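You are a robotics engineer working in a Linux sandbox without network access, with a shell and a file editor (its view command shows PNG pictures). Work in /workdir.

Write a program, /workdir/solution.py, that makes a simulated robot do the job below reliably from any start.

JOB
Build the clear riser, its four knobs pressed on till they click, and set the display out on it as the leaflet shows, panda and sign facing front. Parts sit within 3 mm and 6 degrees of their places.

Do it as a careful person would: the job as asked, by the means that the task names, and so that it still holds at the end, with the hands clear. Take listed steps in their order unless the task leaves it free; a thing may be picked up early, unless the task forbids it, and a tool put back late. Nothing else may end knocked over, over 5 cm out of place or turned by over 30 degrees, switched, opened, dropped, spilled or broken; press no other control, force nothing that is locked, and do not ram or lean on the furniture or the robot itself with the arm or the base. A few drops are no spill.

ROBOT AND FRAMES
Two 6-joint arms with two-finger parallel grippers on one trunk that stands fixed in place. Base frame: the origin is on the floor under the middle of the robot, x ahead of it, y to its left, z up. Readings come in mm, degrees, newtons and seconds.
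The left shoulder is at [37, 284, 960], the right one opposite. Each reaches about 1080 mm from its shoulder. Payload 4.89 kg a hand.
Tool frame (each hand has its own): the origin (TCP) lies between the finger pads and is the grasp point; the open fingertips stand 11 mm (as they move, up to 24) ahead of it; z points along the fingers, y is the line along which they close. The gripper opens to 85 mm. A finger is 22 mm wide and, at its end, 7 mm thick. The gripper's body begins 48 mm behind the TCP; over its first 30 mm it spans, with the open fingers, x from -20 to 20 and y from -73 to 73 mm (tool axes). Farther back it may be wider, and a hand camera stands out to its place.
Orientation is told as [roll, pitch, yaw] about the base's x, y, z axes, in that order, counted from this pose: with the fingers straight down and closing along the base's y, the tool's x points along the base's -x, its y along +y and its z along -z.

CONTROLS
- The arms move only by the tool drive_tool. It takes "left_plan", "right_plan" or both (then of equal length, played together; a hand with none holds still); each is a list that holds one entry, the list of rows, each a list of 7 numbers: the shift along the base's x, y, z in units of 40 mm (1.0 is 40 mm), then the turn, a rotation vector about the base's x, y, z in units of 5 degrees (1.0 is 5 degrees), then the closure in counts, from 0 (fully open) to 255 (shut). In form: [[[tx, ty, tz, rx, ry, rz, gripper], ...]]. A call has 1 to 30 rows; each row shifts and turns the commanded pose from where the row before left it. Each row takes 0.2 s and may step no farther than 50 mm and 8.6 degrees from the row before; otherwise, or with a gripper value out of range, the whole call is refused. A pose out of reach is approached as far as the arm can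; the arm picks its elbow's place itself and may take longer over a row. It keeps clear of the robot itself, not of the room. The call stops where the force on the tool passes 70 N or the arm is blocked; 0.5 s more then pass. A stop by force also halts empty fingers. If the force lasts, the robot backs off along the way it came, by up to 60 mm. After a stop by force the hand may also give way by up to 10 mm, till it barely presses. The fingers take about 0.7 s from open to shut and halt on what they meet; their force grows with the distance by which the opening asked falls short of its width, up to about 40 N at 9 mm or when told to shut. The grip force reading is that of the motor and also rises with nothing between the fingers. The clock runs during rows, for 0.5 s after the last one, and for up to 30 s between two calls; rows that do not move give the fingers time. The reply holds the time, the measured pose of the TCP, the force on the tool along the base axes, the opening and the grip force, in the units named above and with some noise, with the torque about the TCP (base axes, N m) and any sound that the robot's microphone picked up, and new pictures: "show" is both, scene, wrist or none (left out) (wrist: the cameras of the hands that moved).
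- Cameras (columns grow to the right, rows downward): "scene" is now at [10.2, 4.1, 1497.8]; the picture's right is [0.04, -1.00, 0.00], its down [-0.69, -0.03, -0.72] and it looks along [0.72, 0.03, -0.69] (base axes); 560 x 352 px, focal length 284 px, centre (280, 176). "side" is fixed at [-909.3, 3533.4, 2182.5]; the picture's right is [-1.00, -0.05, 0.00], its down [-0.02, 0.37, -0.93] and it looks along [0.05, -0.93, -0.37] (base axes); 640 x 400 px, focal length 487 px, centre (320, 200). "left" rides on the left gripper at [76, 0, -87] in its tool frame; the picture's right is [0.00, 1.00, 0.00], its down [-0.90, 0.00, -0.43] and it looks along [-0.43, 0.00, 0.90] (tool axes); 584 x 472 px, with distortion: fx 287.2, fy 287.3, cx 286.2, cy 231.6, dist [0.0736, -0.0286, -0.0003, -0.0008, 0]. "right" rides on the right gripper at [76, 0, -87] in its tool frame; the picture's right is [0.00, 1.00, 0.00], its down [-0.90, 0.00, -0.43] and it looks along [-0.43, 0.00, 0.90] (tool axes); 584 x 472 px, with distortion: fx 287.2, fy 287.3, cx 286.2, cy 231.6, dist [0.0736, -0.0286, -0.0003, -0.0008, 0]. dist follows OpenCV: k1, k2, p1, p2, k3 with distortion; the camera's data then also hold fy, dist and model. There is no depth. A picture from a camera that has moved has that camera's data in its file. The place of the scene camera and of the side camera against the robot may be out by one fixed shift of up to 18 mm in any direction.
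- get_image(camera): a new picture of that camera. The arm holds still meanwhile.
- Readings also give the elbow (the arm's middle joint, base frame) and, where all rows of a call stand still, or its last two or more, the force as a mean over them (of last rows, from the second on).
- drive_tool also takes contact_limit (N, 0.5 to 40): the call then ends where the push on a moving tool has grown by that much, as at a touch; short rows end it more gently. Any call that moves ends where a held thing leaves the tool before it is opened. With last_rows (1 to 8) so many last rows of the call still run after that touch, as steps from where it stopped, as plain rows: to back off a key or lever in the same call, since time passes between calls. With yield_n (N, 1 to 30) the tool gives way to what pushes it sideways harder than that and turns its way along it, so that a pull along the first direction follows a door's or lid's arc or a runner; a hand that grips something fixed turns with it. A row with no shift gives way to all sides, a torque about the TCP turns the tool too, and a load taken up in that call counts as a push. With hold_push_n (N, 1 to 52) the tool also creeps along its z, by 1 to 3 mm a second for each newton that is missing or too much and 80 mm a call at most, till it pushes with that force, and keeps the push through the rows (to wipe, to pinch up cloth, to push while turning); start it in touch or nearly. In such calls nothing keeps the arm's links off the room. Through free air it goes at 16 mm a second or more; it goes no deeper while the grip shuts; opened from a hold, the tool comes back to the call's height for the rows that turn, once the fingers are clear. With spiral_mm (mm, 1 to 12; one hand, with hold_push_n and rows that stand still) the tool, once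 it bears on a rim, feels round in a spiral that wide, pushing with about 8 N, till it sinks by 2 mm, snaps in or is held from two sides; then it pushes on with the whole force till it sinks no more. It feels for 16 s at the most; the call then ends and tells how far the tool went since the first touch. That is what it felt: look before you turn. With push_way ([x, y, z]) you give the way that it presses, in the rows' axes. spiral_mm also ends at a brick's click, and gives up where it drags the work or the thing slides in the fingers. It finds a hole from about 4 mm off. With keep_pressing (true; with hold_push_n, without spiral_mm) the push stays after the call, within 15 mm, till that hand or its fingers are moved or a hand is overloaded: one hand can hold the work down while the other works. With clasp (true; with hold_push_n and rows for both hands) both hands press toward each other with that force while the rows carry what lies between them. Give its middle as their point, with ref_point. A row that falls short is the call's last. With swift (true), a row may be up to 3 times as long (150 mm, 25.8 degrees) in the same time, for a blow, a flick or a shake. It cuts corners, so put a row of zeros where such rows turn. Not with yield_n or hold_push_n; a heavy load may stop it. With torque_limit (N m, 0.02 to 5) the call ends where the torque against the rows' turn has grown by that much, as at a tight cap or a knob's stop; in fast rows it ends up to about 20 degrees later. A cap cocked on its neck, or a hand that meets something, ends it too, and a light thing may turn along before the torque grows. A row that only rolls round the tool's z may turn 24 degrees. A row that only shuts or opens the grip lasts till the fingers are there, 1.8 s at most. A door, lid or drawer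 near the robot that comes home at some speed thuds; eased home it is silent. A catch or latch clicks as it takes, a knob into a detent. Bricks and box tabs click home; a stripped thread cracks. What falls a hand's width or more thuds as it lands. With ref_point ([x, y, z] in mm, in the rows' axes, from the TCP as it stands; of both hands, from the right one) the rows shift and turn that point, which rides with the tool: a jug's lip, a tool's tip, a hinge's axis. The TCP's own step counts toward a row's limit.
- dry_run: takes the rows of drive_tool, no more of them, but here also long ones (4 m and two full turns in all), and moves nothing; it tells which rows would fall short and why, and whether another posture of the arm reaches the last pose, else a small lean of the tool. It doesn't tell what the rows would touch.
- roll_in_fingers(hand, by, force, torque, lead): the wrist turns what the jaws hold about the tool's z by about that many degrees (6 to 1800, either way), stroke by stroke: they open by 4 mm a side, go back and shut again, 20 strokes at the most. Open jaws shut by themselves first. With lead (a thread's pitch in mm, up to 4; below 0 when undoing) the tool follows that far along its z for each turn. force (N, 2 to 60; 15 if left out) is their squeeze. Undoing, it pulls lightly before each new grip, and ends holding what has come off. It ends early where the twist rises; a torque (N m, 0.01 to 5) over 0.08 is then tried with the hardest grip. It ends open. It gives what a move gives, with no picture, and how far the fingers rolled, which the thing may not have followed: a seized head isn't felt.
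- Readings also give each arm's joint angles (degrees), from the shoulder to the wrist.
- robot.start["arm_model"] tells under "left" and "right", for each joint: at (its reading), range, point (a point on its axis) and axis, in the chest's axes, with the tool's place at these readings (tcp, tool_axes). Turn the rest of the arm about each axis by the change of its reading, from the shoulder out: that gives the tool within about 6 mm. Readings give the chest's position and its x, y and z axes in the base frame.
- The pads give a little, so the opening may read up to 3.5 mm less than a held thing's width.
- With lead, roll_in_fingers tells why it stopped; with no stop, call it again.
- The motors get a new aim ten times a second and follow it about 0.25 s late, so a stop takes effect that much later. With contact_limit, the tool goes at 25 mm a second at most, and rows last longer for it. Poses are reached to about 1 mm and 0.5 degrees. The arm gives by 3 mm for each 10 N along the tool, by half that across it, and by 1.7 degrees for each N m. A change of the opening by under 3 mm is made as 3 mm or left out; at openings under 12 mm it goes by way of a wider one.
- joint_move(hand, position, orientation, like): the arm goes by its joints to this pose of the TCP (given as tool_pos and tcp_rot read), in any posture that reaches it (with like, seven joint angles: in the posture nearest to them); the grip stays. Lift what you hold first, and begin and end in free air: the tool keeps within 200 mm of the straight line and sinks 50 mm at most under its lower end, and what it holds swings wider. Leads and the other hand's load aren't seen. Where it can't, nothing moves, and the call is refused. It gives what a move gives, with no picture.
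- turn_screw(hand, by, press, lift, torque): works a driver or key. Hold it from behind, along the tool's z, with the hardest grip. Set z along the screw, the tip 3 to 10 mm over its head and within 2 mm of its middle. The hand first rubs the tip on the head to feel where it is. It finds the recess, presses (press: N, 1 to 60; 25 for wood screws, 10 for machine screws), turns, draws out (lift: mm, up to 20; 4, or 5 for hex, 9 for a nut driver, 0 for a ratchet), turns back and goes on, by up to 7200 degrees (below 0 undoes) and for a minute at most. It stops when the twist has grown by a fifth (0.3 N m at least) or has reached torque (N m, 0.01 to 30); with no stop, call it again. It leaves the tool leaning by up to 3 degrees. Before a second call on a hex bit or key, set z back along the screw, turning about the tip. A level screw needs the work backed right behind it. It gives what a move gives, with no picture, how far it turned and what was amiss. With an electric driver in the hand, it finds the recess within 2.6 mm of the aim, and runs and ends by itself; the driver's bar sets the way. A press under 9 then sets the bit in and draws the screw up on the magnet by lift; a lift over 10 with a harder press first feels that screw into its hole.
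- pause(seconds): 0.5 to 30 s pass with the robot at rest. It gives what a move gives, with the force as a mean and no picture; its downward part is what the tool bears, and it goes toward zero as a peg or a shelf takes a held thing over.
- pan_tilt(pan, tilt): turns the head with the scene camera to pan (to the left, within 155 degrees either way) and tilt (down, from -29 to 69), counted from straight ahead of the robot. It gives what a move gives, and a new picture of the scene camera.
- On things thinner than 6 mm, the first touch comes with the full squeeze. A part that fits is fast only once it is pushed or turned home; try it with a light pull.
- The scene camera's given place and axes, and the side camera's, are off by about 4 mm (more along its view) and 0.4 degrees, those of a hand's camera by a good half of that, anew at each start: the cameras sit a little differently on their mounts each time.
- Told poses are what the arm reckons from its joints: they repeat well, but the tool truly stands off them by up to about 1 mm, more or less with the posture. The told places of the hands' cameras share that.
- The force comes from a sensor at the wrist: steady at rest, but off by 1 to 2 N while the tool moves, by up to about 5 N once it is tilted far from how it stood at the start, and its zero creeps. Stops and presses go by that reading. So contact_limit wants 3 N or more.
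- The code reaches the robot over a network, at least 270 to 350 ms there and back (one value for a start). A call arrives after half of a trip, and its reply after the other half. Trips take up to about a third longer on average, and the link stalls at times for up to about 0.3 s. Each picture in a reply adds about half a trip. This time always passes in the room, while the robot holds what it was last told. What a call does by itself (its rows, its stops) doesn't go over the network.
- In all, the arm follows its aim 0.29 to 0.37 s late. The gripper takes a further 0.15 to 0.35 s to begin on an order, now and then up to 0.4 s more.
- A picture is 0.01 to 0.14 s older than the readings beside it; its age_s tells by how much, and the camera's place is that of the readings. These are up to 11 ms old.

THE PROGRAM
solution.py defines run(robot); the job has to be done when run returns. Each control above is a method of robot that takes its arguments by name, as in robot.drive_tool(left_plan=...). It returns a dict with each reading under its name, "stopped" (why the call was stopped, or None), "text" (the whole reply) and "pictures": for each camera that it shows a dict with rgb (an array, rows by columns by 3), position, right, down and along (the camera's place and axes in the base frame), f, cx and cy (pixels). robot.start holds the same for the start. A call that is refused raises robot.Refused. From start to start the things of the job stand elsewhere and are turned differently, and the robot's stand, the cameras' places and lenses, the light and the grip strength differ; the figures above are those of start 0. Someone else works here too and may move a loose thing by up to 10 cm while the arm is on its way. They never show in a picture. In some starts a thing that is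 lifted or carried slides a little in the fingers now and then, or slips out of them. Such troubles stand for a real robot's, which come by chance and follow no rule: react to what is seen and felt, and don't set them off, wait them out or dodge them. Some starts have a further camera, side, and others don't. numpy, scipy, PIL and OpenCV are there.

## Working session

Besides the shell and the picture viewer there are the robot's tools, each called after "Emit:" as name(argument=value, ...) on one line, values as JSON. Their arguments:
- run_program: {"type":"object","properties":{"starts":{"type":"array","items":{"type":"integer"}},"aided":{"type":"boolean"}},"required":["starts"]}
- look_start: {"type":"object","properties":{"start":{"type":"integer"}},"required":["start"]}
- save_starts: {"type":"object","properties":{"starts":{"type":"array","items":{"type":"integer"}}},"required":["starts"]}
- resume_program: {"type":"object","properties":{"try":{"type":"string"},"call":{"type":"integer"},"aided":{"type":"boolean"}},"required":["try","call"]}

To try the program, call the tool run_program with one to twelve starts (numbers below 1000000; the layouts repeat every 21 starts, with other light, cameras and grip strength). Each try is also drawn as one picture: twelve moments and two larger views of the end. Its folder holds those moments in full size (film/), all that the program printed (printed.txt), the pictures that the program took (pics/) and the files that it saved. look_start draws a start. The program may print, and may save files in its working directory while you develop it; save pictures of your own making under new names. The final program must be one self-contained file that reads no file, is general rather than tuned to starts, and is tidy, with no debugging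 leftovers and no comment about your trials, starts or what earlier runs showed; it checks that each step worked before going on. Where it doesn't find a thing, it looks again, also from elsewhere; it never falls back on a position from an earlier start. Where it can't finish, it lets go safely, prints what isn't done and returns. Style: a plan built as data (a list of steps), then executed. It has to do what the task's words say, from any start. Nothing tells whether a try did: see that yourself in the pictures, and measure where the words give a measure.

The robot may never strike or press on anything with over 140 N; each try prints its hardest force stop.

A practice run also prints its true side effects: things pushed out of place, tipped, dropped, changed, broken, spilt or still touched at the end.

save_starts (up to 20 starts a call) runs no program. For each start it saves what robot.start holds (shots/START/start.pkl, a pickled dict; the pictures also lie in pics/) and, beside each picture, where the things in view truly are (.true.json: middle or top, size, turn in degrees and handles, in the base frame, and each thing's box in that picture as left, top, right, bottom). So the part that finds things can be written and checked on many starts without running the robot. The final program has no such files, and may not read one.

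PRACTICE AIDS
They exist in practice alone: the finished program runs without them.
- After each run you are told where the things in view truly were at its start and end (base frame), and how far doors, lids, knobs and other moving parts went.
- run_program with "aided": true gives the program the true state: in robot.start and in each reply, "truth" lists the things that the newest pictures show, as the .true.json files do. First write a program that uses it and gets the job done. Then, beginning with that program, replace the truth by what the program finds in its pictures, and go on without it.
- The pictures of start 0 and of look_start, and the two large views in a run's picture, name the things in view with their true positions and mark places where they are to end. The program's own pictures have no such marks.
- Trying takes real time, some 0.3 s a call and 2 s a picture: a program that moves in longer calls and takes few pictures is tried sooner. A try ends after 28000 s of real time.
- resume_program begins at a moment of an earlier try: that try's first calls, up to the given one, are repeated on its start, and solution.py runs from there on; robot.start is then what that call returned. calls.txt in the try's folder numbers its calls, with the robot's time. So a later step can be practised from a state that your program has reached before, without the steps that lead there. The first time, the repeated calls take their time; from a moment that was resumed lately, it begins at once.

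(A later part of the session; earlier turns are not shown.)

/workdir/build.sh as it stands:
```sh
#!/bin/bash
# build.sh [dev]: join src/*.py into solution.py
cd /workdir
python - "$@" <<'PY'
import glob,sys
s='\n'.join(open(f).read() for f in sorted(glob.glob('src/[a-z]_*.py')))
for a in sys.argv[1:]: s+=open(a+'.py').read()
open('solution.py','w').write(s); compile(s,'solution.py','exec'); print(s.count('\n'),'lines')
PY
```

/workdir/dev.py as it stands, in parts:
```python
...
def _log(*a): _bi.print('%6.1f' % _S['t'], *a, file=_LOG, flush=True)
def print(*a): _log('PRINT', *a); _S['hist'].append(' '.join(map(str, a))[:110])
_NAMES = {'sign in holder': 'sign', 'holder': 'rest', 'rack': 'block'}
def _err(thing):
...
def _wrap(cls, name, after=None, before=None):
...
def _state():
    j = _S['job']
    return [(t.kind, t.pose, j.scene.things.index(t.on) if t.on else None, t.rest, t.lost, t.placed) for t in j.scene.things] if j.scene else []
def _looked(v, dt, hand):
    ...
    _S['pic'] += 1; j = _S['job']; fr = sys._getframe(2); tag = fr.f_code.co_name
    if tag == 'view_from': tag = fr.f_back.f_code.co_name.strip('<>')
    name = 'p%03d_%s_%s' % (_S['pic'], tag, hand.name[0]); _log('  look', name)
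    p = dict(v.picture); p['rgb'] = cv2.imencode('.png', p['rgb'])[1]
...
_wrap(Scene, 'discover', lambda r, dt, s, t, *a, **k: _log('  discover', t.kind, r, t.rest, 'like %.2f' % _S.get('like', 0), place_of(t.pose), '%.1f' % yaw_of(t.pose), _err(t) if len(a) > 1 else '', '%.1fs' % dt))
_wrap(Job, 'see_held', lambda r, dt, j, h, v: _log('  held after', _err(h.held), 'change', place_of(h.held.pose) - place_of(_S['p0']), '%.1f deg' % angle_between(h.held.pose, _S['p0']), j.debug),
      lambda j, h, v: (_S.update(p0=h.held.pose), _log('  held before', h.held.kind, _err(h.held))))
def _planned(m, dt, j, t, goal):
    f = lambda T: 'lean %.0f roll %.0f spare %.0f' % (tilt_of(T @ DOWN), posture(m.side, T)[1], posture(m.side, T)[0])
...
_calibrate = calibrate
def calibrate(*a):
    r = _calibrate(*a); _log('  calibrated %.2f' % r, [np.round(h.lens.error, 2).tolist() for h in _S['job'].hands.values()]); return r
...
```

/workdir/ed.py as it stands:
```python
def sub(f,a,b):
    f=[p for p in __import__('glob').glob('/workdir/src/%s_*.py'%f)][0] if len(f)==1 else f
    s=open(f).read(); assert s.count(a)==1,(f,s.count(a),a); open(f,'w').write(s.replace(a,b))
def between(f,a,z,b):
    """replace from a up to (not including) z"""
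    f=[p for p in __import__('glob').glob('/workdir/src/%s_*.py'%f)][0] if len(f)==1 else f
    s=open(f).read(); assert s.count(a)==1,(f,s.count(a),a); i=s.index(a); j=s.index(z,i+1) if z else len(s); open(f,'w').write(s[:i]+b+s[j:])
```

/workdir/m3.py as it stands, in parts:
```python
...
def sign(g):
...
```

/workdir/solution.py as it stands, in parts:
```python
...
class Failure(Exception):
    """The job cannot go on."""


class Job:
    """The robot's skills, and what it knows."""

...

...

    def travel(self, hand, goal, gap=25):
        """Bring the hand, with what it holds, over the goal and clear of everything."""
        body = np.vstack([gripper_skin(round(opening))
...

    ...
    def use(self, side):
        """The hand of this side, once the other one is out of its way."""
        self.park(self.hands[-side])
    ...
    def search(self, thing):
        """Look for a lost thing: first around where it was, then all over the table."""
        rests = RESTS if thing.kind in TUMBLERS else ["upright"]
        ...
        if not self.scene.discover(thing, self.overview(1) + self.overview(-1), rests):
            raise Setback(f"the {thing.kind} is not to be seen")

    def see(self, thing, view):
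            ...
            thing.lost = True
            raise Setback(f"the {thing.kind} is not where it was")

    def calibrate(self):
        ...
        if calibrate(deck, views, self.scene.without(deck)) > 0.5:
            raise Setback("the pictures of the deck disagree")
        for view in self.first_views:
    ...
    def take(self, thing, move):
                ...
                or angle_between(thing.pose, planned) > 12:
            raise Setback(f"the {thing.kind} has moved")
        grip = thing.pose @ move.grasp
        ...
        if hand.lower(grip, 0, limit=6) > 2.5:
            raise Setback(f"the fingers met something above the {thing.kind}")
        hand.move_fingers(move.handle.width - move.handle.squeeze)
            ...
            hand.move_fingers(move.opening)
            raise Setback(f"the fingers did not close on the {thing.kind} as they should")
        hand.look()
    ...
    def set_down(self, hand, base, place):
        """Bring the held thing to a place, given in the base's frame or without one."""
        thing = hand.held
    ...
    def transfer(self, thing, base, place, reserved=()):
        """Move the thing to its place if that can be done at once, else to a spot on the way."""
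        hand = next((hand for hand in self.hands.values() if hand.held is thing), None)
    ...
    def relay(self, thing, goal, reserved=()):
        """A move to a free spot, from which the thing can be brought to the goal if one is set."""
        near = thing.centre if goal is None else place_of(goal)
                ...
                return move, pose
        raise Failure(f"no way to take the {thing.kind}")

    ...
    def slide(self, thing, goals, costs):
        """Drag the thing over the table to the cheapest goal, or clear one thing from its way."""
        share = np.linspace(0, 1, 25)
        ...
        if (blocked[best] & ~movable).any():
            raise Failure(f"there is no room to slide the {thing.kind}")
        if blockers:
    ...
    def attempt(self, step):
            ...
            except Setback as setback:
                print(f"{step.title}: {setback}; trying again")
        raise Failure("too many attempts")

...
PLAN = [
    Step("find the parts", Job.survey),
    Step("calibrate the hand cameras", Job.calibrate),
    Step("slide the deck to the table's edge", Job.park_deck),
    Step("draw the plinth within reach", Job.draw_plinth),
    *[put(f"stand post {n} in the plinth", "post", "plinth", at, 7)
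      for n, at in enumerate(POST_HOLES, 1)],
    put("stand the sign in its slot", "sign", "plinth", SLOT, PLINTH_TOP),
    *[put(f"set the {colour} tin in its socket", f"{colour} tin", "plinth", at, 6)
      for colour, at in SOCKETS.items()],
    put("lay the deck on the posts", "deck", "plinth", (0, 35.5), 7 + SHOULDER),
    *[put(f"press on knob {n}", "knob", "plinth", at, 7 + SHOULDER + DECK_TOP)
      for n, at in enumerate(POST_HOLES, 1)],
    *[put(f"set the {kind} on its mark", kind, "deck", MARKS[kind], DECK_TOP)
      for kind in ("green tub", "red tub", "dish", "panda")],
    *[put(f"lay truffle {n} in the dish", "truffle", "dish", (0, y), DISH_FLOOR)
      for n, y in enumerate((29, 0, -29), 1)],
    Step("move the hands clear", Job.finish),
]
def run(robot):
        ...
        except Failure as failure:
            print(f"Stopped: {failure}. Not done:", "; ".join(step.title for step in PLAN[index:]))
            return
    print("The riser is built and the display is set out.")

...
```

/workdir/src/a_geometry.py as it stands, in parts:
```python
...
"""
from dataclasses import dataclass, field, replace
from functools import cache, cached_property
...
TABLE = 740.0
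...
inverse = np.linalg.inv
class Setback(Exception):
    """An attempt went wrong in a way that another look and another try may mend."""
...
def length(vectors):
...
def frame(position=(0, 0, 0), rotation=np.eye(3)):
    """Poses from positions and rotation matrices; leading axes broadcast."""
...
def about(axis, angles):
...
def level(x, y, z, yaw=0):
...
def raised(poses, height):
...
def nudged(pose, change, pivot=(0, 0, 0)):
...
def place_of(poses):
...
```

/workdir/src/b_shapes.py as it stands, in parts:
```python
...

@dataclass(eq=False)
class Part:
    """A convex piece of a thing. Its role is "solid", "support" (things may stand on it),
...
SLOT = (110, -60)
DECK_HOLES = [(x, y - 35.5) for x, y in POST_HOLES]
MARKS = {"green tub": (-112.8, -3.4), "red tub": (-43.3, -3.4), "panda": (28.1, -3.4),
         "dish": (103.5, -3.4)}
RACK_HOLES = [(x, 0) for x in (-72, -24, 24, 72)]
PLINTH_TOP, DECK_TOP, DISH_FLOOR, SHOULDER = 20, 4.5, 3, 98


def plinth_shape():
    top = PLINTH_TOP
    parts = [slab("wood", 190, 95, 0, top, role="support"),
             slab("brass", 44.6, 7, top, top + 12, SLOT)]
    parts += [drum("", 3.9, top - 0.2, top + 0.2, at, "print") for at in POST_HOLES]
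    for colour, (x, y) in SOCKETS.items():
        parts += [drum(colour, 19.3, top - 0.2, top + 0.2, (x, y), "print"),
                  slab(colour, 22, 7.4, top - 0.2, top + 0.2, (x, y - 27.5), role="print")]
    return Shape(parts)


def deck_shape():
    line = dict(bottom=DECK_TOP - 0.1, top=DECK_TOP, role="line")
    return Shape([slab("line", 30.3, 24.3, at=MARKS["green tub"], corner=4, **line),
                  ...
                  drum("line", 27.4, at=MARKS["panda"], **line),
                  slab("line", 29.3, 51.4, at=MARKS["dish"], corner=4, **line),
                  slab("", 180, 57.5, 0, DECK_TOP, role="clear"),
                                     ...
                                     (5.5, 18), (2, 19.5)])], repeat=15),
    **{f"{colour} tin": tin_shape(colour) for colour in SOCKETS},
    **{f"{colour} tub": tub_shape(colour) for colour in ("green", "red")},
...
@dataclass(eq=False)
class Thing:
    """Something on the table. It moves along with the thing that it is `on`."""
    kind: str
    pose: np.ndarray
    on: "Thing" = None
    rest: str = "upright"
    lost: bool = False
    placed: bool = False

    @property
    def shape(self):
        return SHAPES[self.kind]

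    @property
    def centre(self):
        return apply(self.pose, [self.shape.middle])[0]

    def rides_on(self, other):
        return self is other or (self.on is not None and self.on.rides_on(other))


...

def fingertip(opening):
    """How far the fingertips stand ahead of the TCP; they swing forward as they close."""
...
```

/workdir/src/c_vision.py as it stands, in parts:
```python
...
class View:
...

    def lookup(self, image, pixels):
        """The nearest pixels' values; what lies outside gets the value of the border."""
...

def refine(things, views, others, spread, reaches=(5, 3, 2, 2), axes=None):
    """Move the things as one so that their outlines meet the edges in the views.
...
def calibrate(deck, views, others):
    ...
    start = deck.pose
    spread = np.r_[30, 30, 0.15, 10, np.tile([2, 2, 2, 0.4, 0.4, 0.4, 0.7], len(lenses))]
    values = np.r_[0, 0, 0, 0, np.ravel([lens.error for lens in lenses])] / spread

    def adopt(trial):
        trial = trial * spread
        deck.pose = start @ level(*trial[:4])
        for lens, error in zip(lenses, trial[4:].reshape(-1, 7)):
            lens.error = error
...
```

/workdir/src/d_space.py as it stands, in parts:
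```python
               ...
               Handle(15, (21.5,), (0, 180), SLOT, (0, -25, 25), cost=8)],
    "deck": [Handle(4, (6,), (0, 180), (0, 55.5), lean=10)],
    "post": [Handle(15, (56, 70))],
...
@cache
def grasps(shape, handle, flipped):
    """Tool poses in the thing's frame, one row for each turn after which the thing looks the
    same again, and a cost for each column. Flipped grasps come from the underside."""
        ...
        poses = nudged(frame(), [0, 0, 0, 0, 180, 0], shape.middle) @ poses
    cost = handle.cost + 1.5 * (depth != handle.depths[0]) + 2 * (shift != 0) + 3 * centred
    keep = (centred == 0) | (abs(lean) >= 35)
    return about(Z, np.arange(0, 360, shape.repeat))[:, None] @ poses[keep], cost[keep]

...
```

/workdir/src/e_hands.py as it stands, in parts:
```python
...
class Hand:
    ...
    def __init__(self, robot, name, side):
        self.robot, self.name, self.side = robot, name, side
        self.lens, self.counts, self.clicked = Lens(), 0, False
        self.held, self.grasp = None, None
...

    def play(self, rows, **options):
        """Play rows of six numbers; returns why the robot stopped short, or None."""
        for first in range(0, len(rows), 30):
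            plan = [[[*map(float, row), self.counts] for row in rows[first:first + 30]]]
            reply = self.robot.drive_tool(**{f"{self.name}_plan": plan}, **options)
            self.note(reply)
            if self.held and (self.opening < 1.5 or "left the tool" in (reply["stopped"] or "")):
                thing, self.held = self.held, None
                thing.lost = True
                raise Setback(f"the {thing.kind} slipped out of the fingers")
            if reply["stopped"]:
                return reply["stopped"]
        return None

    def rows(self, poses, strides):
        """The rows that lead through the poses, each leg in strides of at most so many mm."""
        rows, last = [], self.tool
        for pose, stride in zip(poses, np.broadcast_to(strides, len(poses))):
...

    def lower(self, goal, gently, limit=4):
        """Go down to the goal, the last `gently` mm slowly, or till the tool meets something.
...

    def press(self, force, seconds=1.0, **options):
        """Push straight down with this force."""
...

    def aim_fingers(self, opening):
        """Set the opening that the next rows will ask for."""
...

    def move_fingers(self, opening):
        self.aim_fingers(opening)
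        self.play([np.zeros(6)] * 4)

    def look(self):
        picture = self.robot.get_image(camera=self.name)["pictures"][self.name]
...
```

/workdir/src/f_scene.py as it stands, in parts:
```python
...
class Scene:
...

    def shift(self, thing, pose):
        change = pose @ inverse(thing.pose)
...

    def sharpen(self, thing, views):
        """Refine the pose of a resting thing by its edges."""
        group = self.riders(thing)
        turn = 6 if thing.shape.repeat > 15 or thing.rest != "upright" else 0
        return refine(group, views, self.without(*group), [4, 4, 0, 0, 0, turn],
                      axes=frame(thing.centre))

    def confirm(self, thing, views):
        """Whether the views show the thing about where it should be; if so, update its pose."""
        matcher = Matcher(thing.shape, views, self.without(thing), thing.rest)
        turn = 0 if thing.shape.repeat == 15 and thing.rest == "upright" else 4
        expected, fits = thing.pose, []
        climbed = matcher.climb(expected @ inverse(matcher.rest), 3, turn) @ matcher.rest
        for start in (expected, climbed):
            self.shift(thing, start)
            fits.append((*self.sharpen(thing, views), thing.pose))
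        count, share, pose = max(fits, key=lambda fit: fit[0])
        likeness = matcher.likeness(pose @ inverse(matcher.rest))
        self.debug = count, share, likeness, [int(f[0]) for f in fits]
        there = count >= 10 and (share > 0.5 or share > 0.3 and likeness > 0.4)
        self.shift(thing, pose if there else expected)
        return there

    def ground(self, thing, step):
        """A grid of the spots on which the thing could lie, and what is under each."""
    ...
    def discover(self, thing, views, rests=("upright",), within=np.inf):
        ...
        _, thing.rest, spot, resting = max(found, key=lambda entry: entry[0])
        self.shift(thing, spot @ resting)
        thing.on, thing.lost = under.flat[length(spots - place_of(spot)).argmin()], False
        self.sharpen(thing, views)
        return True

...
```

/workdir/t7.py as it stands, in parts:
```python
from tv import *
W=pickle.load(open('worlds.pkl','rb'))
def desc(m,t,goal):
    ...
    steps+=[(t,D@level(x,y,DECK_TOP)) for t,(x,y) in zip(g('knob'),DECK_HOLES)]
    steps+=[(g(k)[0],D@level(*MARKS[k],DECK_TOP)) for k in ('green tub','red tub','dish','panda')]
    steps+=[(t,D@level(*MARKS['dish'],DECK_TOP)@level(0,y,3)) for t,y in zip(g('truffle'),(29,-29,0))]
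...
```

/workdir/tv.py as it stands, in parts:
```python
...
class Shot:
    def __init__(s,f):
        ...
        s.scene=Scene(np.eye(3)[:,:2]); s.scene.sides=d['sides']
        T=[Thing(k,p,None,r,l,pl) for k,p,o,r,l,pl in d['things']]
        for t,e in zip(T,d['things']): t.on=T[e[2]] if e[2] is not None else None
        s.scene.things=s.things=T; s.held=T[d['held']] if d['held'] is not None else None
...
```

View /workdir/v/a.png

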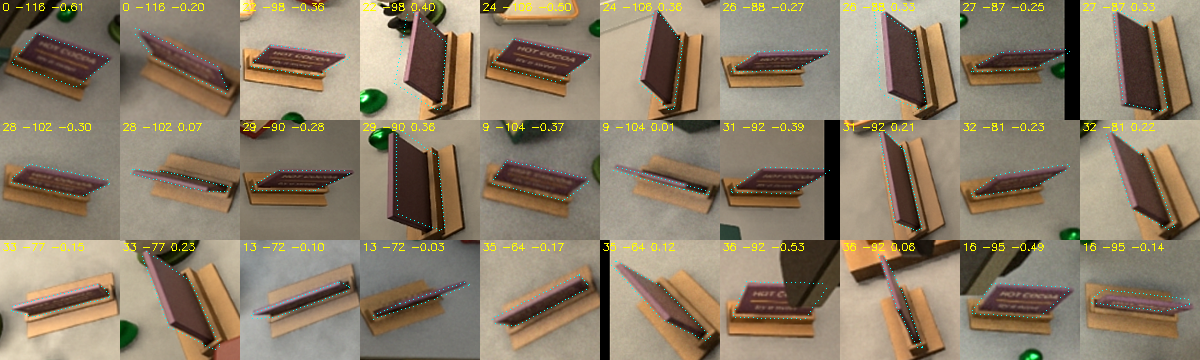

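```bash
cd /workdir && cp -r src src_010 && cat > e1.py <<'E'
from ed import *
# ---- shapes
sub('b','''MARKS = {"green tub": (-112.8, -3.4), "red tub": (-43.3, -3.4), "panda": (28.1, -3.4),
         "dish": (103.5, -3.4)}''','''MARKS = {"green tub": (-112, -3.1), "red tub": (-43, -3.1), "panda": (28.1, -3.1),
         "dish": (103.2, -3.1)}''')
sub('b','DECK_HOLES = [(x, y - 35.5) for x, y in POST_HOLES]\n','')
sub('b','= 20, 4.5, 3, 98','= 20, 4, 3, 98')
between('b','def plinth_shape','def deck_shape','''def plinth_shape():
    flat = dict(bottom=PLINTH_TOP - 0.1, top=PLINTH_TOP + 0.1, role="print")
    parts = [slab("wood", 189.8, 94.7, 0, PLINTH_TOP, role="support"),
             slab("brass", 44.8, 8, PLINTH_TOP, PLINTH_TOP + 12, SLOT)]
    parts += [drum("", 3.9, at=at, **flat) for at in POST_HOLES]
    for colour, (x, y) in SOCKETS.items():
        parts += [drum(colour, 19.6, at=(x, y), **flat),
                  slab(colour, 22, 6.8, at=(x, y - 28.1), **flat)]
    return Shape(parts)


''')
sub('b','line = dict(bottom=DECK_TOP - 0.1, top=DECK_TOP, role="line")','line = dict(bottom=DECK_TOP + 0.3, top=DECK_TOP + 0.4, role="line")')
sub('b','29.3, 51.4','29.3, 51.3')
between('b','@dataclass(eq=False)\nclass Thing','    @property\n    def shape','''class Thing:
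    """Something on the table. It moves along with the thing that it is `on`."""

    def __init__(self, kind, pose, on=None, lost=False):
        self.kind, self.on, self.lost = kind, on, lost
        self.pose, self.rest = pose, "upright"

    @property
    def pose(self):
        return self.on.pose @ self.local if self.on else self.local

    @pose.setter
    def pose(self, pose):
        self.local = inverse(self.on.pose) @ pose if self.on else pose

    def attach(self, base):
        pose, self.on = self.pose, base
        self.pose = pose

''')
# ---- vision
between('c','def refine','def calibrate','''def refine(things, views, others, spread, reaches=(5, 3, 2, 2)):
    """Move the first thing, which bears the rest, so that all outlines meet the edges in the views.

    `spread` tells how far it may be off along and about the base's axes; 0 holds that motion
    fixed. Returns how many outline points then lie on an edge, and what share that is of those
    in sight."""
    spread = np.array(spread, float)
    free = spread > 0
    masks = [view.hidden(others) for view in views]
    start, middle = things[0].pose, things[0].centre

    def motion(values):
        change = np.zeros(6)
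        change[free] = values * spread[free]
        return nudged(frame(), change, middle)

    values = np.zeros(free.sum())
    for reach in reaches:
        sightings = [edges(view, things, mask, reach) for view, mask in zip(views, masks)]
        undo = inverse(motion(values))

        def residuals(trial):
            moved = motion(trial) @ undo
            return np.concatenate([misfit(view, apply(moved, points), *rest)
                                   for view, (points, *rest) in zip(views, sightings)])

        values = least_squares(lambda trial: np.r_[residuals(trial), trial * reach / 4], values,
                               loss="cauchy", f_scale=reach / 4, max_nfev=12).x
        things[0].pose = motion(values) @ start
    agreeing = (abs(residuals(values)) < 0.8).sum()
    in_sight = sum((~view.lookup(mask, view.project(contour(view, things)[0]))).sum()
                   for view, mask in zip(views, masks))
    return agreeing, agreeing / max(in_sight, 1)


def lettered(sign, view):
    """Whether the sign shows light lettering on what is taken for its front."""
    x, z = grid(np.arange(-30, 30), np.arange(32, 50))
    pixels = view.project(apply(sign.pose, np.c_[x, np.full(len(x), -2), z]))
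    dark, light = np.percentile(view.lookup(view.rgb, pixels)[:, 1], (25, 92))
    return light > 1.5 * dark


''')
sub('c','''    spread = np.r_[30, 30, 0.15, 10, np.tile([2, 2, 2, 0.4, 0.4, 0.4, 0.7], len(lenses))]
    values = np.r_[0, 0, 0, 0, np.ravel([lens.error for lens in lenses])] / spread
''','''    spread = np.r_[30, 30, 10, np.tile([2, 2, 2, 0.4, 0.4, 0.4, 0.7], len(lenses))]
    values = np.r_[0, 0, 0, np.ravel([lens.error for lens in lenses])] / spread
''')
sub('c','''start @ level(*trial[:4])
        for lens, error in zip(lenses, trial[4:].reshape(-1, 7)):''','''start @ level(*trial[:2], 0, trial[2])
        for lens, error in zip(lenses, trial[3:].reshape(-1, 7)):''')
# ---- grasps
between('d','    "deck": [Handle(4','@cache\ndef grasps','''    "deck": [Handle(4, (5.5,), (0, 180), (0, 55.5), lean=10)],
    "post": [Handle(15, (46, 58, 70))],
    "sign": [Handle(4, (18, 30), (0, 180))],
    "knob": [Handle(20, (1.5, 4))],
    "dish": [Handle(55.6, (1.5, 5), (90,), shifts=(0, -15, 15), squeeze=4)],
    "panda": [Handle(41, (24, 34), (90, 270)), Handle(33, (42,), (0, 180), cost=4)],
    "truffle": [Handle(21.4, (4.5, 1.5), squeeze=2.5)],
    **{f"{colour} tin": [Handle(36.4, (17, 26, 36), squeeze=6)] for colour in SOCKETS},
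    **{f"{colour} tub": [Handle(46, (40, 48, 60), (0,), shifts=(0, -16, 16), squeeze=6),
                         Handle(57.6, (40, 48, 60), (90,), shifts=(0, -11, 11), squeeze=6)]
       for colour in ("green", "red")},
}


''')
sub('d','''    cost = handle.cost + 1.5 * (depth != handle.depths[0]) + 2 * (shift != 0) + 3 * centred
    keep = (centred == 0) | (abs(lean) >= 35)
''','''    cost = handle.cost + 2 * (shift != 0) + 3 * centred
    cost += 1.5 * (depth[:, None] == handle.depths).argmax(1)
    keep = (centred == 0) | (abs(lean) >= 35)
    knuckles = apply(poses, skin(finger_parts(handle.width + 1)[2:] + [PALM], 5)[:, :3])
    for solid in shape.solids:
        keep[keep] = ~solid.contains(knuckles[keep]).any(-1)
''')
# ---- scene
between('f','    def shift(self','    def sharpen','')
between('f','    def sharpen','    def ground','''    def sharpen(self, thing, views):
        """Refine the pose of a resting thing by its edges."""
        group = self.riders(thing)
        turn = 6 if thing.shape.repeat > 15 or thing.rest != "upright" else 0
        return refine(group, views, self.without(*group), [4, 4, 0, 0, 0, turn])

    def confirm(self, thing, views):
        """Whether the views show the thing about where it should be; if so, update its pose."""
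        matcher = Matcher(thing.shape, views, self.without(thing), thing.rest)
        turn = 0 if thing.shape.repeat == 15 and thing.rest == "upright" else 4
        expected, fits = thing.pose, []
        climbed = matcher.climb(expected @ inverse(matcher.rest), 3, turn) @ matcher.rest
        for thing.pose in (expected, climbed):
            fits.append((*self.sharpen(thing, views), thing.pose))
        count, share, pose = max(fits, key=lambda fit: fit[0])
        likeness = matcher.likeness(pose @ inverse(matcher.rest))
        self.debug = count, share, likeness, [int(f[0]) for f in fits]
        there = count >= 10 and (share > 0.5 or share > 0.3 and (likeness > 0.4 or count > 100))
        thing.pose = pose if there else expected
        return there

''')
sub('f','''        self.shift(thing, spot @ resting)
        thing.on, thing.lost = under.flat[length(spots - place_of(spot)).argmin()], False
''','''        thing.on, thing.lost = under.flat[length(spots - place_of(spot)).argmin()], False
        thing.pose = spot @ resting
''')
# ---- hands
between('e','    def play','    def rows','''    def play(self, rows, **options):
        """Play rows of six numbers; returns why the robot stopped short, or None."""
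        counts = int(np.clip(round((OPEN - self.asked) / 0.335), 0, 255))
        for first in range(0, len(rows), 30):
            plan = [[[*map(float, row), counts] for row in rows[first:first + 30]]]
            reply = self.robot.drive_tool(**{f"{self.name}_plan": plan}, **options)
            self.note(reply)
            empty = self.opening < self.asked + 1.3 or "left the tool" in (reply["stopped"] or "")
            if self.held and empty:
                thing, self.held = self.held, None
                thing.lost = True
                raise Setback(f"the {thing.kind} slipped out of the fingers")
            if reply["stopped"]:
                return reply["stopped"]
        return None

''')
sub('e','''self.lens, self.counts, self.clicked = Lens(), 0, False''','''self.lens, self.asked, self.clicked = Lens(), OPEN, False''')
between('e','    def lower','    def press','''    def lower(self, goal, gently=0, limit=4):
        """Go down to the goal, the last `gently` mm slowly, or till the tool meets something.
        Returns how far above the goal it then stands."""
        height = self.tool[2, 3] - goal[2, 3]
        self.go([within_reach(self.side, raised(goal, height))])
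        legs = [raised(goal, min(height, gently)), raised(goal, -2 if self.held else 0)]
        self.play(self.rows(legs, (5, 1.5)), contact_limit=limit)
        return self.tool[2, 3] - goal[2, 3]

    def rise(self, height):
        self.go([raised(self.tool, height)])

''')
between('e','    def aim_fingers','    def look','''    def move_fingers(self, opening):
        self.asked = max(opening, 0)
        self.play([np.zeros(6)] * 4)

''')
sub('b','def fingertip(opening)','OPEN = 85.3\n\n\ndef fingertip(opening)')
E
python e1.py && cat > src/g_job.py <<'E'

# ------------------------------------------------------------------------------------- the job

OVERVIEW = {1: [(620, 480, 0), (830, 420, -8), (700, 150, -3)],
            -1: [(720, -450, -3), (830, -200, -8), (620, -80, 0)]}
CALIBRATION = [(260, -70, 0), (185, -70, 8), (185, 20, -8), (260, 70, 0), (185, 110, 0),
               (200, 140, -12)]
SHALLOW = ["knob", "truffle", "dish", "deck"]
# How far above its seat a thing stands when it misses its hole or its peg.
RIMS = {"post": 13, "sign": 12, "deck": 15, "knob": 11,
        **{f"{colour} tin": 14 for colour in SOCKETS}}


class Failure(Exception):
    """The job cannot go on."""


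class Job:
    """The robot's skills, and what it knows."""

    def __init__(self, robot):
        self.hands = {1: Hand(robot, "left", 1), -1: Hand(robot, "right", -1)}
        self.scene, self.first_views, self.goal = None, [], None
        self.placed = {}

    # ---- moving about

    def travel(self, hand, goal, gap=25):
        """Bring the hand, with what it holds, over the goal and clear of everything."""
        body = np.vstack([gripper_skin(round(opening)) for opening in (hand.opening, hand.asked)])
        if hand.held:
            load = thing_skin(hand.held.shape)
            body = np.vstack([body, np.c_[apply(inverse(hand.grasp), load[:, :3]), load[:, 3]]])
        carried = self.scene.riders(hand.held) if hand.held else []
        relief = Relief(self.scene.without(*carried) if self.scene else [])
        path = relief.route(hand.side, hand.tool, goal, body, gap)
        hand.go(path[:2] + path[3::2] + path[-1:], 40 if hand.held else 49)

    def park(self, hand):
        rest = tool_pose((540, 520 * hand.side, 1060), (0, 0, 0))
        if length(place_of(hand.tool) - place_of(rest)) > 10:
            self.travel(hand, rest)

    def use(self, side):
        """The hand of this side, once the other one is out of its way."""
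        self.park(self.hands[-side])
        return self.hands[side]

    def view_from(self, hand, pose):
        self.travel(hand, pose)
        return hand.look()

    def overview(self, side):
        hand = self.use(side)
        return [self.view_from(hand, tool_pose((x, y, 1080), (0, pitch, 0)))
                for x, y, pitch in OVERVIEW[side]]

    # ---- finding things

    def survey(self):
        views = self.first_views = []
        for side, hand in self.hands.items():
            views += self.overview(side)
            hand.lens.grey = balance(views[-3:])
        scene = self.scene = Scene(table_outline(views))
        for kind in INVENTORY:
            thing = Thing(kind, frame(), lost=True)
            scene.things.append(thing)
            scene.discover(thing, views)
        for thing in scene.things:
            if thing.lost:
                self.search(thing)
        rack, holder = scene.one("rack"), scene.one("sign in holder")
        scene.things += [Thing("post", rack.pose @ level(x, y, 5), rack) for x, y in RACK_HOLES]
        front = 0 if holder.pose[0, 1] > 0 else 180
        scene.things.append(Thing("sign", holder.pose @ level(0, 0, 6, front), holder))

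    def search(self, thing):
        """Look for a lost thing: first around where it was, then all over the table."""
        rests = RESTS if thing.kind in TUMBLERS else ["upright"]
        last = thing.centre * (1, 1, 0) + TABLE * Z
        if self.scene.inland(last) > -50:
            hand = self.use(1 if last[1] > 0 else -1)
            views = [self.view_from(hand, vantage(last, 330, (0, -5, yaw))) for yaw in (-50, 50)]
            if self.scene.discover(thing, views, rests, within=200):
                return
        if not self.scene.discover(thing, self.overview(1) + self.overview(-1), rests):
            raise Setback(f"the {thing.kind} is not to be seen")

    def see(self, thing, *views):
        """Update the pose of a thing that should be in the views."""
        if thing.on and thing.on.kind in ("rack", "sign in holder"):
            thing = thing.on
        if not self.scene.confirm(thing, views):
            thing.lost = True
            raise Setback(f"the {thing.kind} is not where it was")

    def calibrate(self):
        deck, views = self.scene.one("deck"), []
        for side in (-1, 1):
            hand = self.use(side)
            target = deck.centre * (1, 1, 0) + TABLE * Z + 30 * side * Y
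            for distance, yaw, pitch in CALIBRATION:
                pose = vantage(target, distance, (0, pitch, -side * yaw))
                views.append(self.view_from(hand, pose))
                self.see(deck, views[-1])
        if calibrate(deck, views, self.scene.without(deck)) > 0.5:
            raise Setback("the pictures of the deck disagree")
        for view in self.first_views:
            view.correct()
        for thing in self.scene.without(deck):
            if thing.on is None:
                self.scene.confirm(thing, self.first_views)

    # ---- taking, carrying and setting down

    def plan(self, thing, goal):
        others = self.scene.without(thing)
        before = Relief(others if thing.kind == "plinth" else others + [thing])
        return choose_move(thing, goal, before, Relief(others))

    def take(self, thing, move):
        hand = self.use(move.side)
        hand.asked, planned = move.opening, thing.pose
        self.see(thing, self.view_from(hand, planned @ move.grasp))
        if length(place_of(thing.pose) - place_of(planned)) > 12 \
                or angle_between(thing.pose, planned) > 12:
            raise Setback(f"the {thing.kind} has moved")
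        grip = thing.pose @ move.grasp
        if hand.lower(grip, limit=6) > 2.5:
            raise Setback(f"the fingers met something above the {thing.kind}")
        hand.move_fingers(move.handle.width - move.handle.squeeze)
        if abs(hand.opening - move.handle.width) > min(move.handle.squeeze - 1.3, 3.5):
            hand.move_fingers(move.opening)
            raise Setback(f"the fingers did not close on the {thing.kind} as they should")
        miss = inverse(grip) @ hand.tool
        hand.held, hand.grasp = thing, move.grasp @ frame(place_of(miss) * (1, 0, 1))
        if thing.kind == "sign" and thing.on:
            thing.on.kind = thing.on.kind.replace("sign in ", "")
        thing.attach(None)
        return hand

    def release(self, hand, base):
        hand.held.attach(base)
        hand.held = None
        hand.move_fingers(hand.opening + 7.5)
        self.travel(hand, hand.tool)

    def insert(self, hand, goal):
        """Lower the held thing into its hole or onto its peg."""
        rim = RIMS[hand.held.kind]
        if hand.lower(goal @ hand.grasp, rim + 8) < 3:
            return
        # It has missed, or it has slid down in the fingers: a touch beside the seat tells which.
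        hand.rise(rim + 4)
        beside = frame(6 * hand.tool[:3, 1] + rim * Z) @ goal
        hand.grasp = raised(hand.grasp, max(hand.lower(beside @ hand.grasp, 30), 0))
        hand.rise(4)
        seat = goal @ hand.grasp
        if hand.lower(seat, 30) > 3:
            hand.press(10, spiral_mm=5)
        if hand.tool[2, 3] - seat[2, 3] > 3:
            raise Setback(f"the {hand.held.kind} does not go down into its place")

    def press_knob(self, hand, goal):
        hand.clicked = False
        hand.lower(goal @ hand.grasp, 20)
        hand.press(12, spiral_mm=4)
        for force in (25, 38, 50):
            if not hand.clicked:
                hand.press(force, 2)
        if not hand.clicked:
            raise Setback("the knob does not click")

    def set_down(self, hand, base, place):
        """Bring the held thing to a place, given in the base's frame or without one."""
        thing = hand.held

        def goal():
            return base.pose @ place if base else place

        self.travel(hand, goal() @ hand.grasp, 16 if thing.kind in SHALLOW else 38)
        view = hand.look()
        if thing.kind == "deck":
            refine([thing], [view], [], [2, 2, 8, 3, 3, 2], (14, 8, 4, 2))
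            hand.grasp = inverse(thing.pose) @ hand.tool
        elif base:
            self.see(base, view)
        if base and thing.kind == "knob":
            self.press_knob(hand, goal())
        elif base and thing.kind in RIMS:
            self.insert(hand, goal())
        else:
            hand.lower(goal() @ hand.grasp, 10)
        self.release(hand, base)
        thing.pose, thing.rest = goal(), "upright"
        self.check(hand, thing)

    def check(self, hand, thing):
        """Look at a thing that the hand has just let go of."""
        if thing.kind == "sign":
            view = self.view_from(hand, vantage(thing.centre, 190, (0, -20, yaw_of(thing.pose) + 90)))
        else:
            view = hand.look()
        if thing.on:
            self.see(thing.on, view)
        seat = thing.pose
        self.see(thing, view)
        if thing.on and thing.kind in RIMS and thing.kind != "deck":
            thing.pose = seat
        if thing.kind == "sign" and not lettered(thing, view):
            thing.pose = thing.pose @ about(Z, 180)

    def transfer(self, thing, base, place):
        """Move the thing to its place if that can be done at once, else to a spot on the way."""
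        hand = next((hand for hand in self.hands.values() if hand.held is thing), None)
        if hand is None:
            move = self.plan(thing, base.pose @ place)
            if move is None:
                base, (move, place) = None, self.relay(thing, base.pose @ place)
            if thing.kind == "deck":
                self.measure(base, self.use(move.side))
            self.goal = base, place @ move.spin
            hand = self.take(thing, move)
        self.set_down(hand, *self.goal)

    def measure(self, thing, hand):
        """Look at both ends of the plinth or of the deck."""
        ends = apply(thing.pose, [(-110, 20, 20), (110, 20, 20)])
        self.see(thing, *[self.view_from(hand, vantage(end, 270, (0, -5, 0))) for end in ends])

    def relay(self, thing, goal, reserved=()):
        """A move to a free spot, from which the thing can be brought to the goal if one is set."""
        near = thing.centre if goal is None else place_of(goal)
        for spot in islice(self.scene.free_spots(thing, near, reserved), 12):
            pose = level(*spot, -90)
            move = self.plan(thing, pose)
            if move and (goal is None or self.plan(Thing(thing.kind, pose), goal)):
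                return move, pose
        raise Failure(f"no way to take the {thing.kind}")

    # ---- making room

    def slide(self, thing, goals, costs):
        """Drag the thing over the table to the cheapest goal, or clear one thing from its way."""
        share = np.linspace(0, 1, 25)
        index, bulge_x, bulge_y = grid(range(len(goals)), (0, -40, 40), (0, -50, 50, -100, 100))
        places = np.linspace(place_of(thing.pose), place_of(goals[index]), 25, axis=1)
        places += np.c_[bulge_x, bulge_y, 0 * index][:, None] * np.sin(np.pi * share)[:, None]
        yaws = yaw_of(thing.pose) + np.outer(wrap(yaw_of(goals[index]) - yaw_of(thing.pose)), share)
        paths = frame(places) @ about(Z, yaws)
        others, blocked = self.scene.in_the_way(thing, paths[:, 2:], 7)
        movable = np.array([other.kind in PORTABLE and other.on is None for other in others])
        cost = costs[index] + np.hypot(bulge_x, bulge_y) / 60 + blocked @ np.where(movable, 3, 100)
        cost += 0.7 * self.scene.in_the_way(thing, paths[:, -1:], 25)[1].sum(1)
        best = cost.argmin()
        path, blockers = paths[best], list(compress(others, blocked[best] & movable))
        if (blocked[best] & ~movable).any():
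            raise Failure(f"there is no room to slide the {thing.kind}")
        if blockers:
            move, place = self.relay(blockers[0], None, [Thing(thing.kind, p) for p in path[::3]])
            self.set_down(self.take(blockers[0], move), None, place @ move.spin)
            return
        move = self.plan(thing, path[-1])
        if move is None:
            raise Failure(f"no way to take the {thing.kind}")
        hand = self.take(thing, move)
        drift = place_of(thing.pose) - place_of(path[0])
        hand.go(frame(np.outer(1 - share, drift))[1:] @ path[1:] @ hand.grasp, 12)
        self.release(hand, None)
        thing.pose = level(*thing.pose[:2, 3], TABLE, yaw_of(thing.pose))
        self.see(thing, self.view_from(hand, raised(hand.tool, 70)))

    # ---- the steps: each does one thing more and tells whether it is then complete

    def park_deck(self):
        deck = self.scene.one("deck")
        yaw = -90 if deck.pose[0, 1] > 0 else 90
        spare = self.scene.inland(place_of(deck.pose) * X) - (30 if yaw < 0 else 42)
        if abs(spare) < 6 and abs(yaw_of(deck.pose) - yaw) < 2.5:
            return True
        sideways = np.arange(-60, 61, 20)
        self.slide(deck, level(deck.pose[0, 3] - spare, deck.pose[1, 3] + sideways, TABLE, yaw),
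                   abs(sideways) / 40)
        return False

    def draw_plinth(self):
        plinth, deck = self.scene.one("plinth"), self.scene.one("deck")
        x = deck.pose[0, 3] + (182 if deck.pose[0, 1] > 0 else 165)
        ys = np.arange(-60, 141, 10)
        self.slide(plinth, level(x, ys, TABLE, -90), ((ys - 55) / 55) ** 2)
        return abs(plinth.pose[0, 3] - x) < 10 and abs(yaw_of(plinth.pose) + 90) < 5

    def seated(self, thing, base, place):
        miss = inverse(base.pose @ place) @ thing.pose
        repeat = thing.shape.repeat
        turn = abs((yaw_of(miss) + repeat / 2) % repeat - repeat / 2) if repeat > 15 else 0
        near = 3 if thing.kind == "deck" else 2
        return thing.on is base and length(place_of(miss)) < near and max(turn, tilt_of(miss)) < 4

    def put(self, kind, base, place):
        key, base, place = (kind, place), self.scene.one(base), level(*place)
        taken = [thing for other, thing in self.placed.items() if other != key]
        thing = min((thing for thing in self.scene.all(kind) if thing not in taken),
                    key=lambda thing: length(thing.centre - place_of(base.pose @ place)))
        thing = next((hand.held for hand in self.hands.values() if hand.held), thing)
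        if not self.seated(thing, base, place):
            self.transfer(thing, base, place)
            return False
        self.placed[key] = thing
        return True

    def finish(self):
        for hand in self.hands.values():
            self.park(hand)

    def attempt(self, step):
        for _ in range(14):
            try:
                for thing in self.scene.things if self.scene else []:
                    if thing.lost:
                        self.search(thing)
                if step.action(self, *step.details) in (None, True):
                    return
            except Setback as setback:
                print(f"{step.title}: {setback}; trying again")
        raise Failure("too many attempts")


@dataclass(frozen=True)
class Step:
    title: str
    action: object
    details: tuple = ()


def put(title, kind, base, at, height):
    return Step(title, Job.put, (kind, base, (*at, height)))


PLAN = [
    Step("find the parts", Job.survey),
    Step("calibrate the hand cameras", Job.calibrate),
    Step("slide the deck to the table's edge", Job.park_deck),
    Step("draw the plinth within reach", Job.draw_plinth),
    *[put(f"stand post {n} in the plinth", "post", "plinth", at, 7)
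      for n, at in enumerate(POST_HOLES, 1)],
    put("stand the sign in its slot", "sign", "plinth", SLOT, PLINTH_TOP),
    *[put(f"set the {colour} tin in its socket", f"{colour} tin", "plinth", at, 6)
      for colour, at in SOCKETS.items()],
    put("lay the deck on the posts", "deck", "plinth", (0, 35.5), 7 + SHOULDER),
    *[put(f"press on knob {n}", "knob", "plinth", at, 7 + SHOULDER + DECK_TOP)
      for n, at in enumerate(POST_HOLES, 1)],
    *[put(f"set the {kind} on its mark", kind, "deck", MARKS[kind], DECK_TOP)
      for kind in ("green tub", "red tub", "dish", "panda")],
    *[put(f"lay truffle {n} in the dish", "truffle", "dish", (0, y), DISH_FLOOR)
      for n, y in enumerate((29, 0, -29), 1)],
    Step("move the hands clear", Job.finish),
]


def run(robot):
    job = Job(robot)
    for index, step in enumerate(PLAN):
        try:
            job.attempt(step)
        except Failure as failure:
            print(f"Stopped: {failure}. Not done:", "; ".join(step.title for step in PLAN[index:]))
            return
    print("The riser is built and the display is set out.")
E
python - <<'E'
from ed import *
sub('dev.py',"t.rest, t.lost, t.placed)","t.rest, t.lost, False)")
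between('dev.py',"_wrap(Job, 'see_held'","def _planned","""_refine = refine
def refine(things, views, others, spread, *a):
    p0 = things[0].pose; r = _refine(things, views, others, spread, *a)
    if spread[2]: _log('  refine', things[0].kind, 'n %d share %.2f' % r, 'change', place_of(things[0].pose) - place_of(p0), Rotation.from_matrix(things[0].pose[:3, :3] @ p0[:3, :3].T).as_rotvec(degrees=True), _err(things[0]))
    return r
""")
sub('dev.py',"if tag == 'view_from': tag = fr.f_back.f_code.co_name.strip('<>')","if tag == 'view_from':\n        fr = fr.f_back; tag = (fr.f_back if '<' in fr.f_code.co_name else fr).f_code.co_name")
sub('dev.py',"_log('  look', name)","_log('  look', name, ('held ' + _err(hand.held)) if hand.held else '')")
sub('tv.py',"""T=[Thing(k,p,None,r,l,pl) for k,p,o,r,l,pl in d['things']]
        for t,e in zip(T,d['things']): t.on=T[e[2]] if e[2] is not None else None""","""T=[Thing(k,p,None,l) for k,p,o,r,l,pl in d['things']]
        for t,e in zip(T,d['things']): t.attach(T[e[2]] if e[2] is not None else None); t.rest=e[3]""")
sub('a','field, replace','field')
E
cat > t9.py <<'E'
from tv import *
for r,n in (('010_start0',44),('010_start0',48),('010_start1',44),('010_start1',48),('010_start0',41)):
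    s=shots(r,n)[0]; sign=s.scene.one('sign'); v=s.view
    x, z = grid(np.arange(-30, 30), np.arange(32, 50))
    pixels = v.project(apply(sign.pose, np.c_[x, np.full(len(x), -2), z]))
    print(np.percentile(v.lookup(v.rgb, pixels)[:, 1], (25, 92)))
E
python t9.py; python t7.py 0 | cut -c1-130; ./build.sh dev
```

```text
[27.6 63.8]
[15.7 40.8]
[26.  64.4]
[20.3 48.1]
[32.7 74.9]
1623 linesTraceback (most recent call last):
  File "/workdir/t7.py", line 19, in <module>
    steps+=[(t,D@level(x,y,DECK_TOP)) for t,(x,y) in zip(g('knob'),DECK_HOLES)]
                                                                   ^^^^^^^^^^
NameError: name 'DECK_HOLES' is not defined. Did you mean: 'RACK_HOLES'?
```

```bash
cd /workdir && sed -i 's/^W=pickle/DECK_HOLES=[(x,y-35.5) for x,y in POST_HOLES]\nW=pickle/' t7.py && python t7.py 0 | cut -c1-130
```

```text
Traceback (most recent call last):
  File "/workdir/t7.py", line 26, in <module>
    m=choose_move(t,goal,before,after)
  File "/workdir/src/d_space.py", line 203, in choose_move
    poses, cost = grasps(thing.shape, handle, thing.pose[2, 2] < -0.5)
                  ~~~~~~^^^^^^^^^^^^^^^^^^^^^^^^^^^^^^^^^^^^^^^^^^^^^^
  File "/workdir/src/d_space.py", line 169, in grasps
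    cost += 1.5 * (depth[:, None] == handle.depths).argmax(1)
numpy._core._exceptions._UFuncOutputCastingError: Cannot cast ufunc 'add' output from dtype('float64') to dtype('int64') with casting rule 'same_kind'
```

```bash
cd /workdir && python - <<'E'
from ed import *
sub('d','''    cost = handle.cost + 2 * (shift != 0) + 3 * centred
    cost += 1.5 * (depth[:, None] == handle.depths).argmax(1)
''','''    rank = (depth[:, None] == handle.depths).argmax(1)
    cost = handle.cost + 1.5 * rank + 2 * (shift != 0) + 3 * centred
''')
E
python t7.py 0 | cut -c1-130; ./build.sh dev
```

```text
0 post       [959. 309.] L c 2.9 w15 o15 | lean  5 roll   45 spare  29 | lean  5 roll    6 spare  96 0.16 0.48
0 post       [959. 357.] L c 6.8 w15 o15 | lean 25 roll   27 spare 103 | lean 25 roll   26 spare  21 0.11 0.23
0 post       [958. 405.] L c 2.7 w15 o15 | lean  0 roll  -67 spare  23 | lean  0 roll  -69 spare 147 0.08 0.35
0 post       [958. 453.] L c 3.2 w15 o15 | lean 10 roll   36 spare  55 | lean 10 roll   29 spare  35 0.09 0.27
0 sign       [ 792. -349.] R c 4.5 w4 o15 | lean  0 roll  -69 spare 190 | lean  0 roll  107 spare 155 0.07 0.14
0 yellow tin [784. 308.] L c 2.6 w36 o15 | lean  0 roll  -62 spare 193 | lean  0 roll  -80 spare 194 0.07 0.39
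0 orange tin [789. 555.] L c 2.5 w36 o15 | lean  0 roll  -66 spare 185 | lean  0 roll  -75 spare 167 0.07 0.38
0 blue tin   [705. 303.] L c 2.8 w36 o15 | lean  0 roll  -92 spare 272 | lean  0 roll  -70 spare 134 0.07 0.41
0 deck       [620.  61.] L c 8.7 w4 o15 | lean 10 roll  106 spare 236 | lean 10 roll  104 spare  11 0.13 0.08
0 knob       [861. 338.] L c 2.3 w20 o15 | lean  0 roll   11 spare 122 | lean  0 roll    6 spare  64 0.07 0.22
0 knob       [849. 436.] L c10.8 w20 o15 | lean 40 roll   35 spare 231 | lean 40 roll   40 spare  29 0.07 0.17
0 knob       [902. 291.] L c 2.4 w20 o15 | lean  5 roll   14 spare  53 | lean  5 roll   21 spare 116 0.07 0.17
0 knob       [840. 281.] L c 3.3 w20 o15 | lean 10 roll  -47 spare 170 | lean 10 roll  -33 spare  32 0.07 0.18
0 green tub  [ 789. -242.] L c 8.2 w58 o15 | lean 25 roll   21 spare  23 | lean 25 roll   10 spare 180 0.08 0.37
0 red tub    [ 969. -344.] R c 7.1 w46 o15 | lean 15 roll  -16 spare  74 | lean 15 roll  -69 spare  15 0.07 0.29
0 dish       [ 652. -205.] R c 2.3 w56 o15 | lean  0 roll   15 spare 300 | lean  0 roll   16 spare  57 0.09 0.15
0 panda      [ 855. -475.] R c 8.4 w33 o15 | lean  5 roll   58 spare 135 | lean  5 roll  -71 spare  25 0.07 1.40
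0 truffle    [ 857. -227.] R c 9.3 w21 o15 | lean  0 roll    4 spare 107 | lean  0 roll    0 spare  29 0.07 0.22
0 truffle    [ 883. -397.] R c 9.3 w21 o15 | lean  0 roll    7 spare 103 | lean  0 roll    1 spare  81 0.14 0.17
0 truffle    [ 659. -380.] R c 9.3 w21 o15 | lean  0 roll    6 spare 329 | lean  0 roll    1 spare  55 0.07 0.20
633
1623 lines
```

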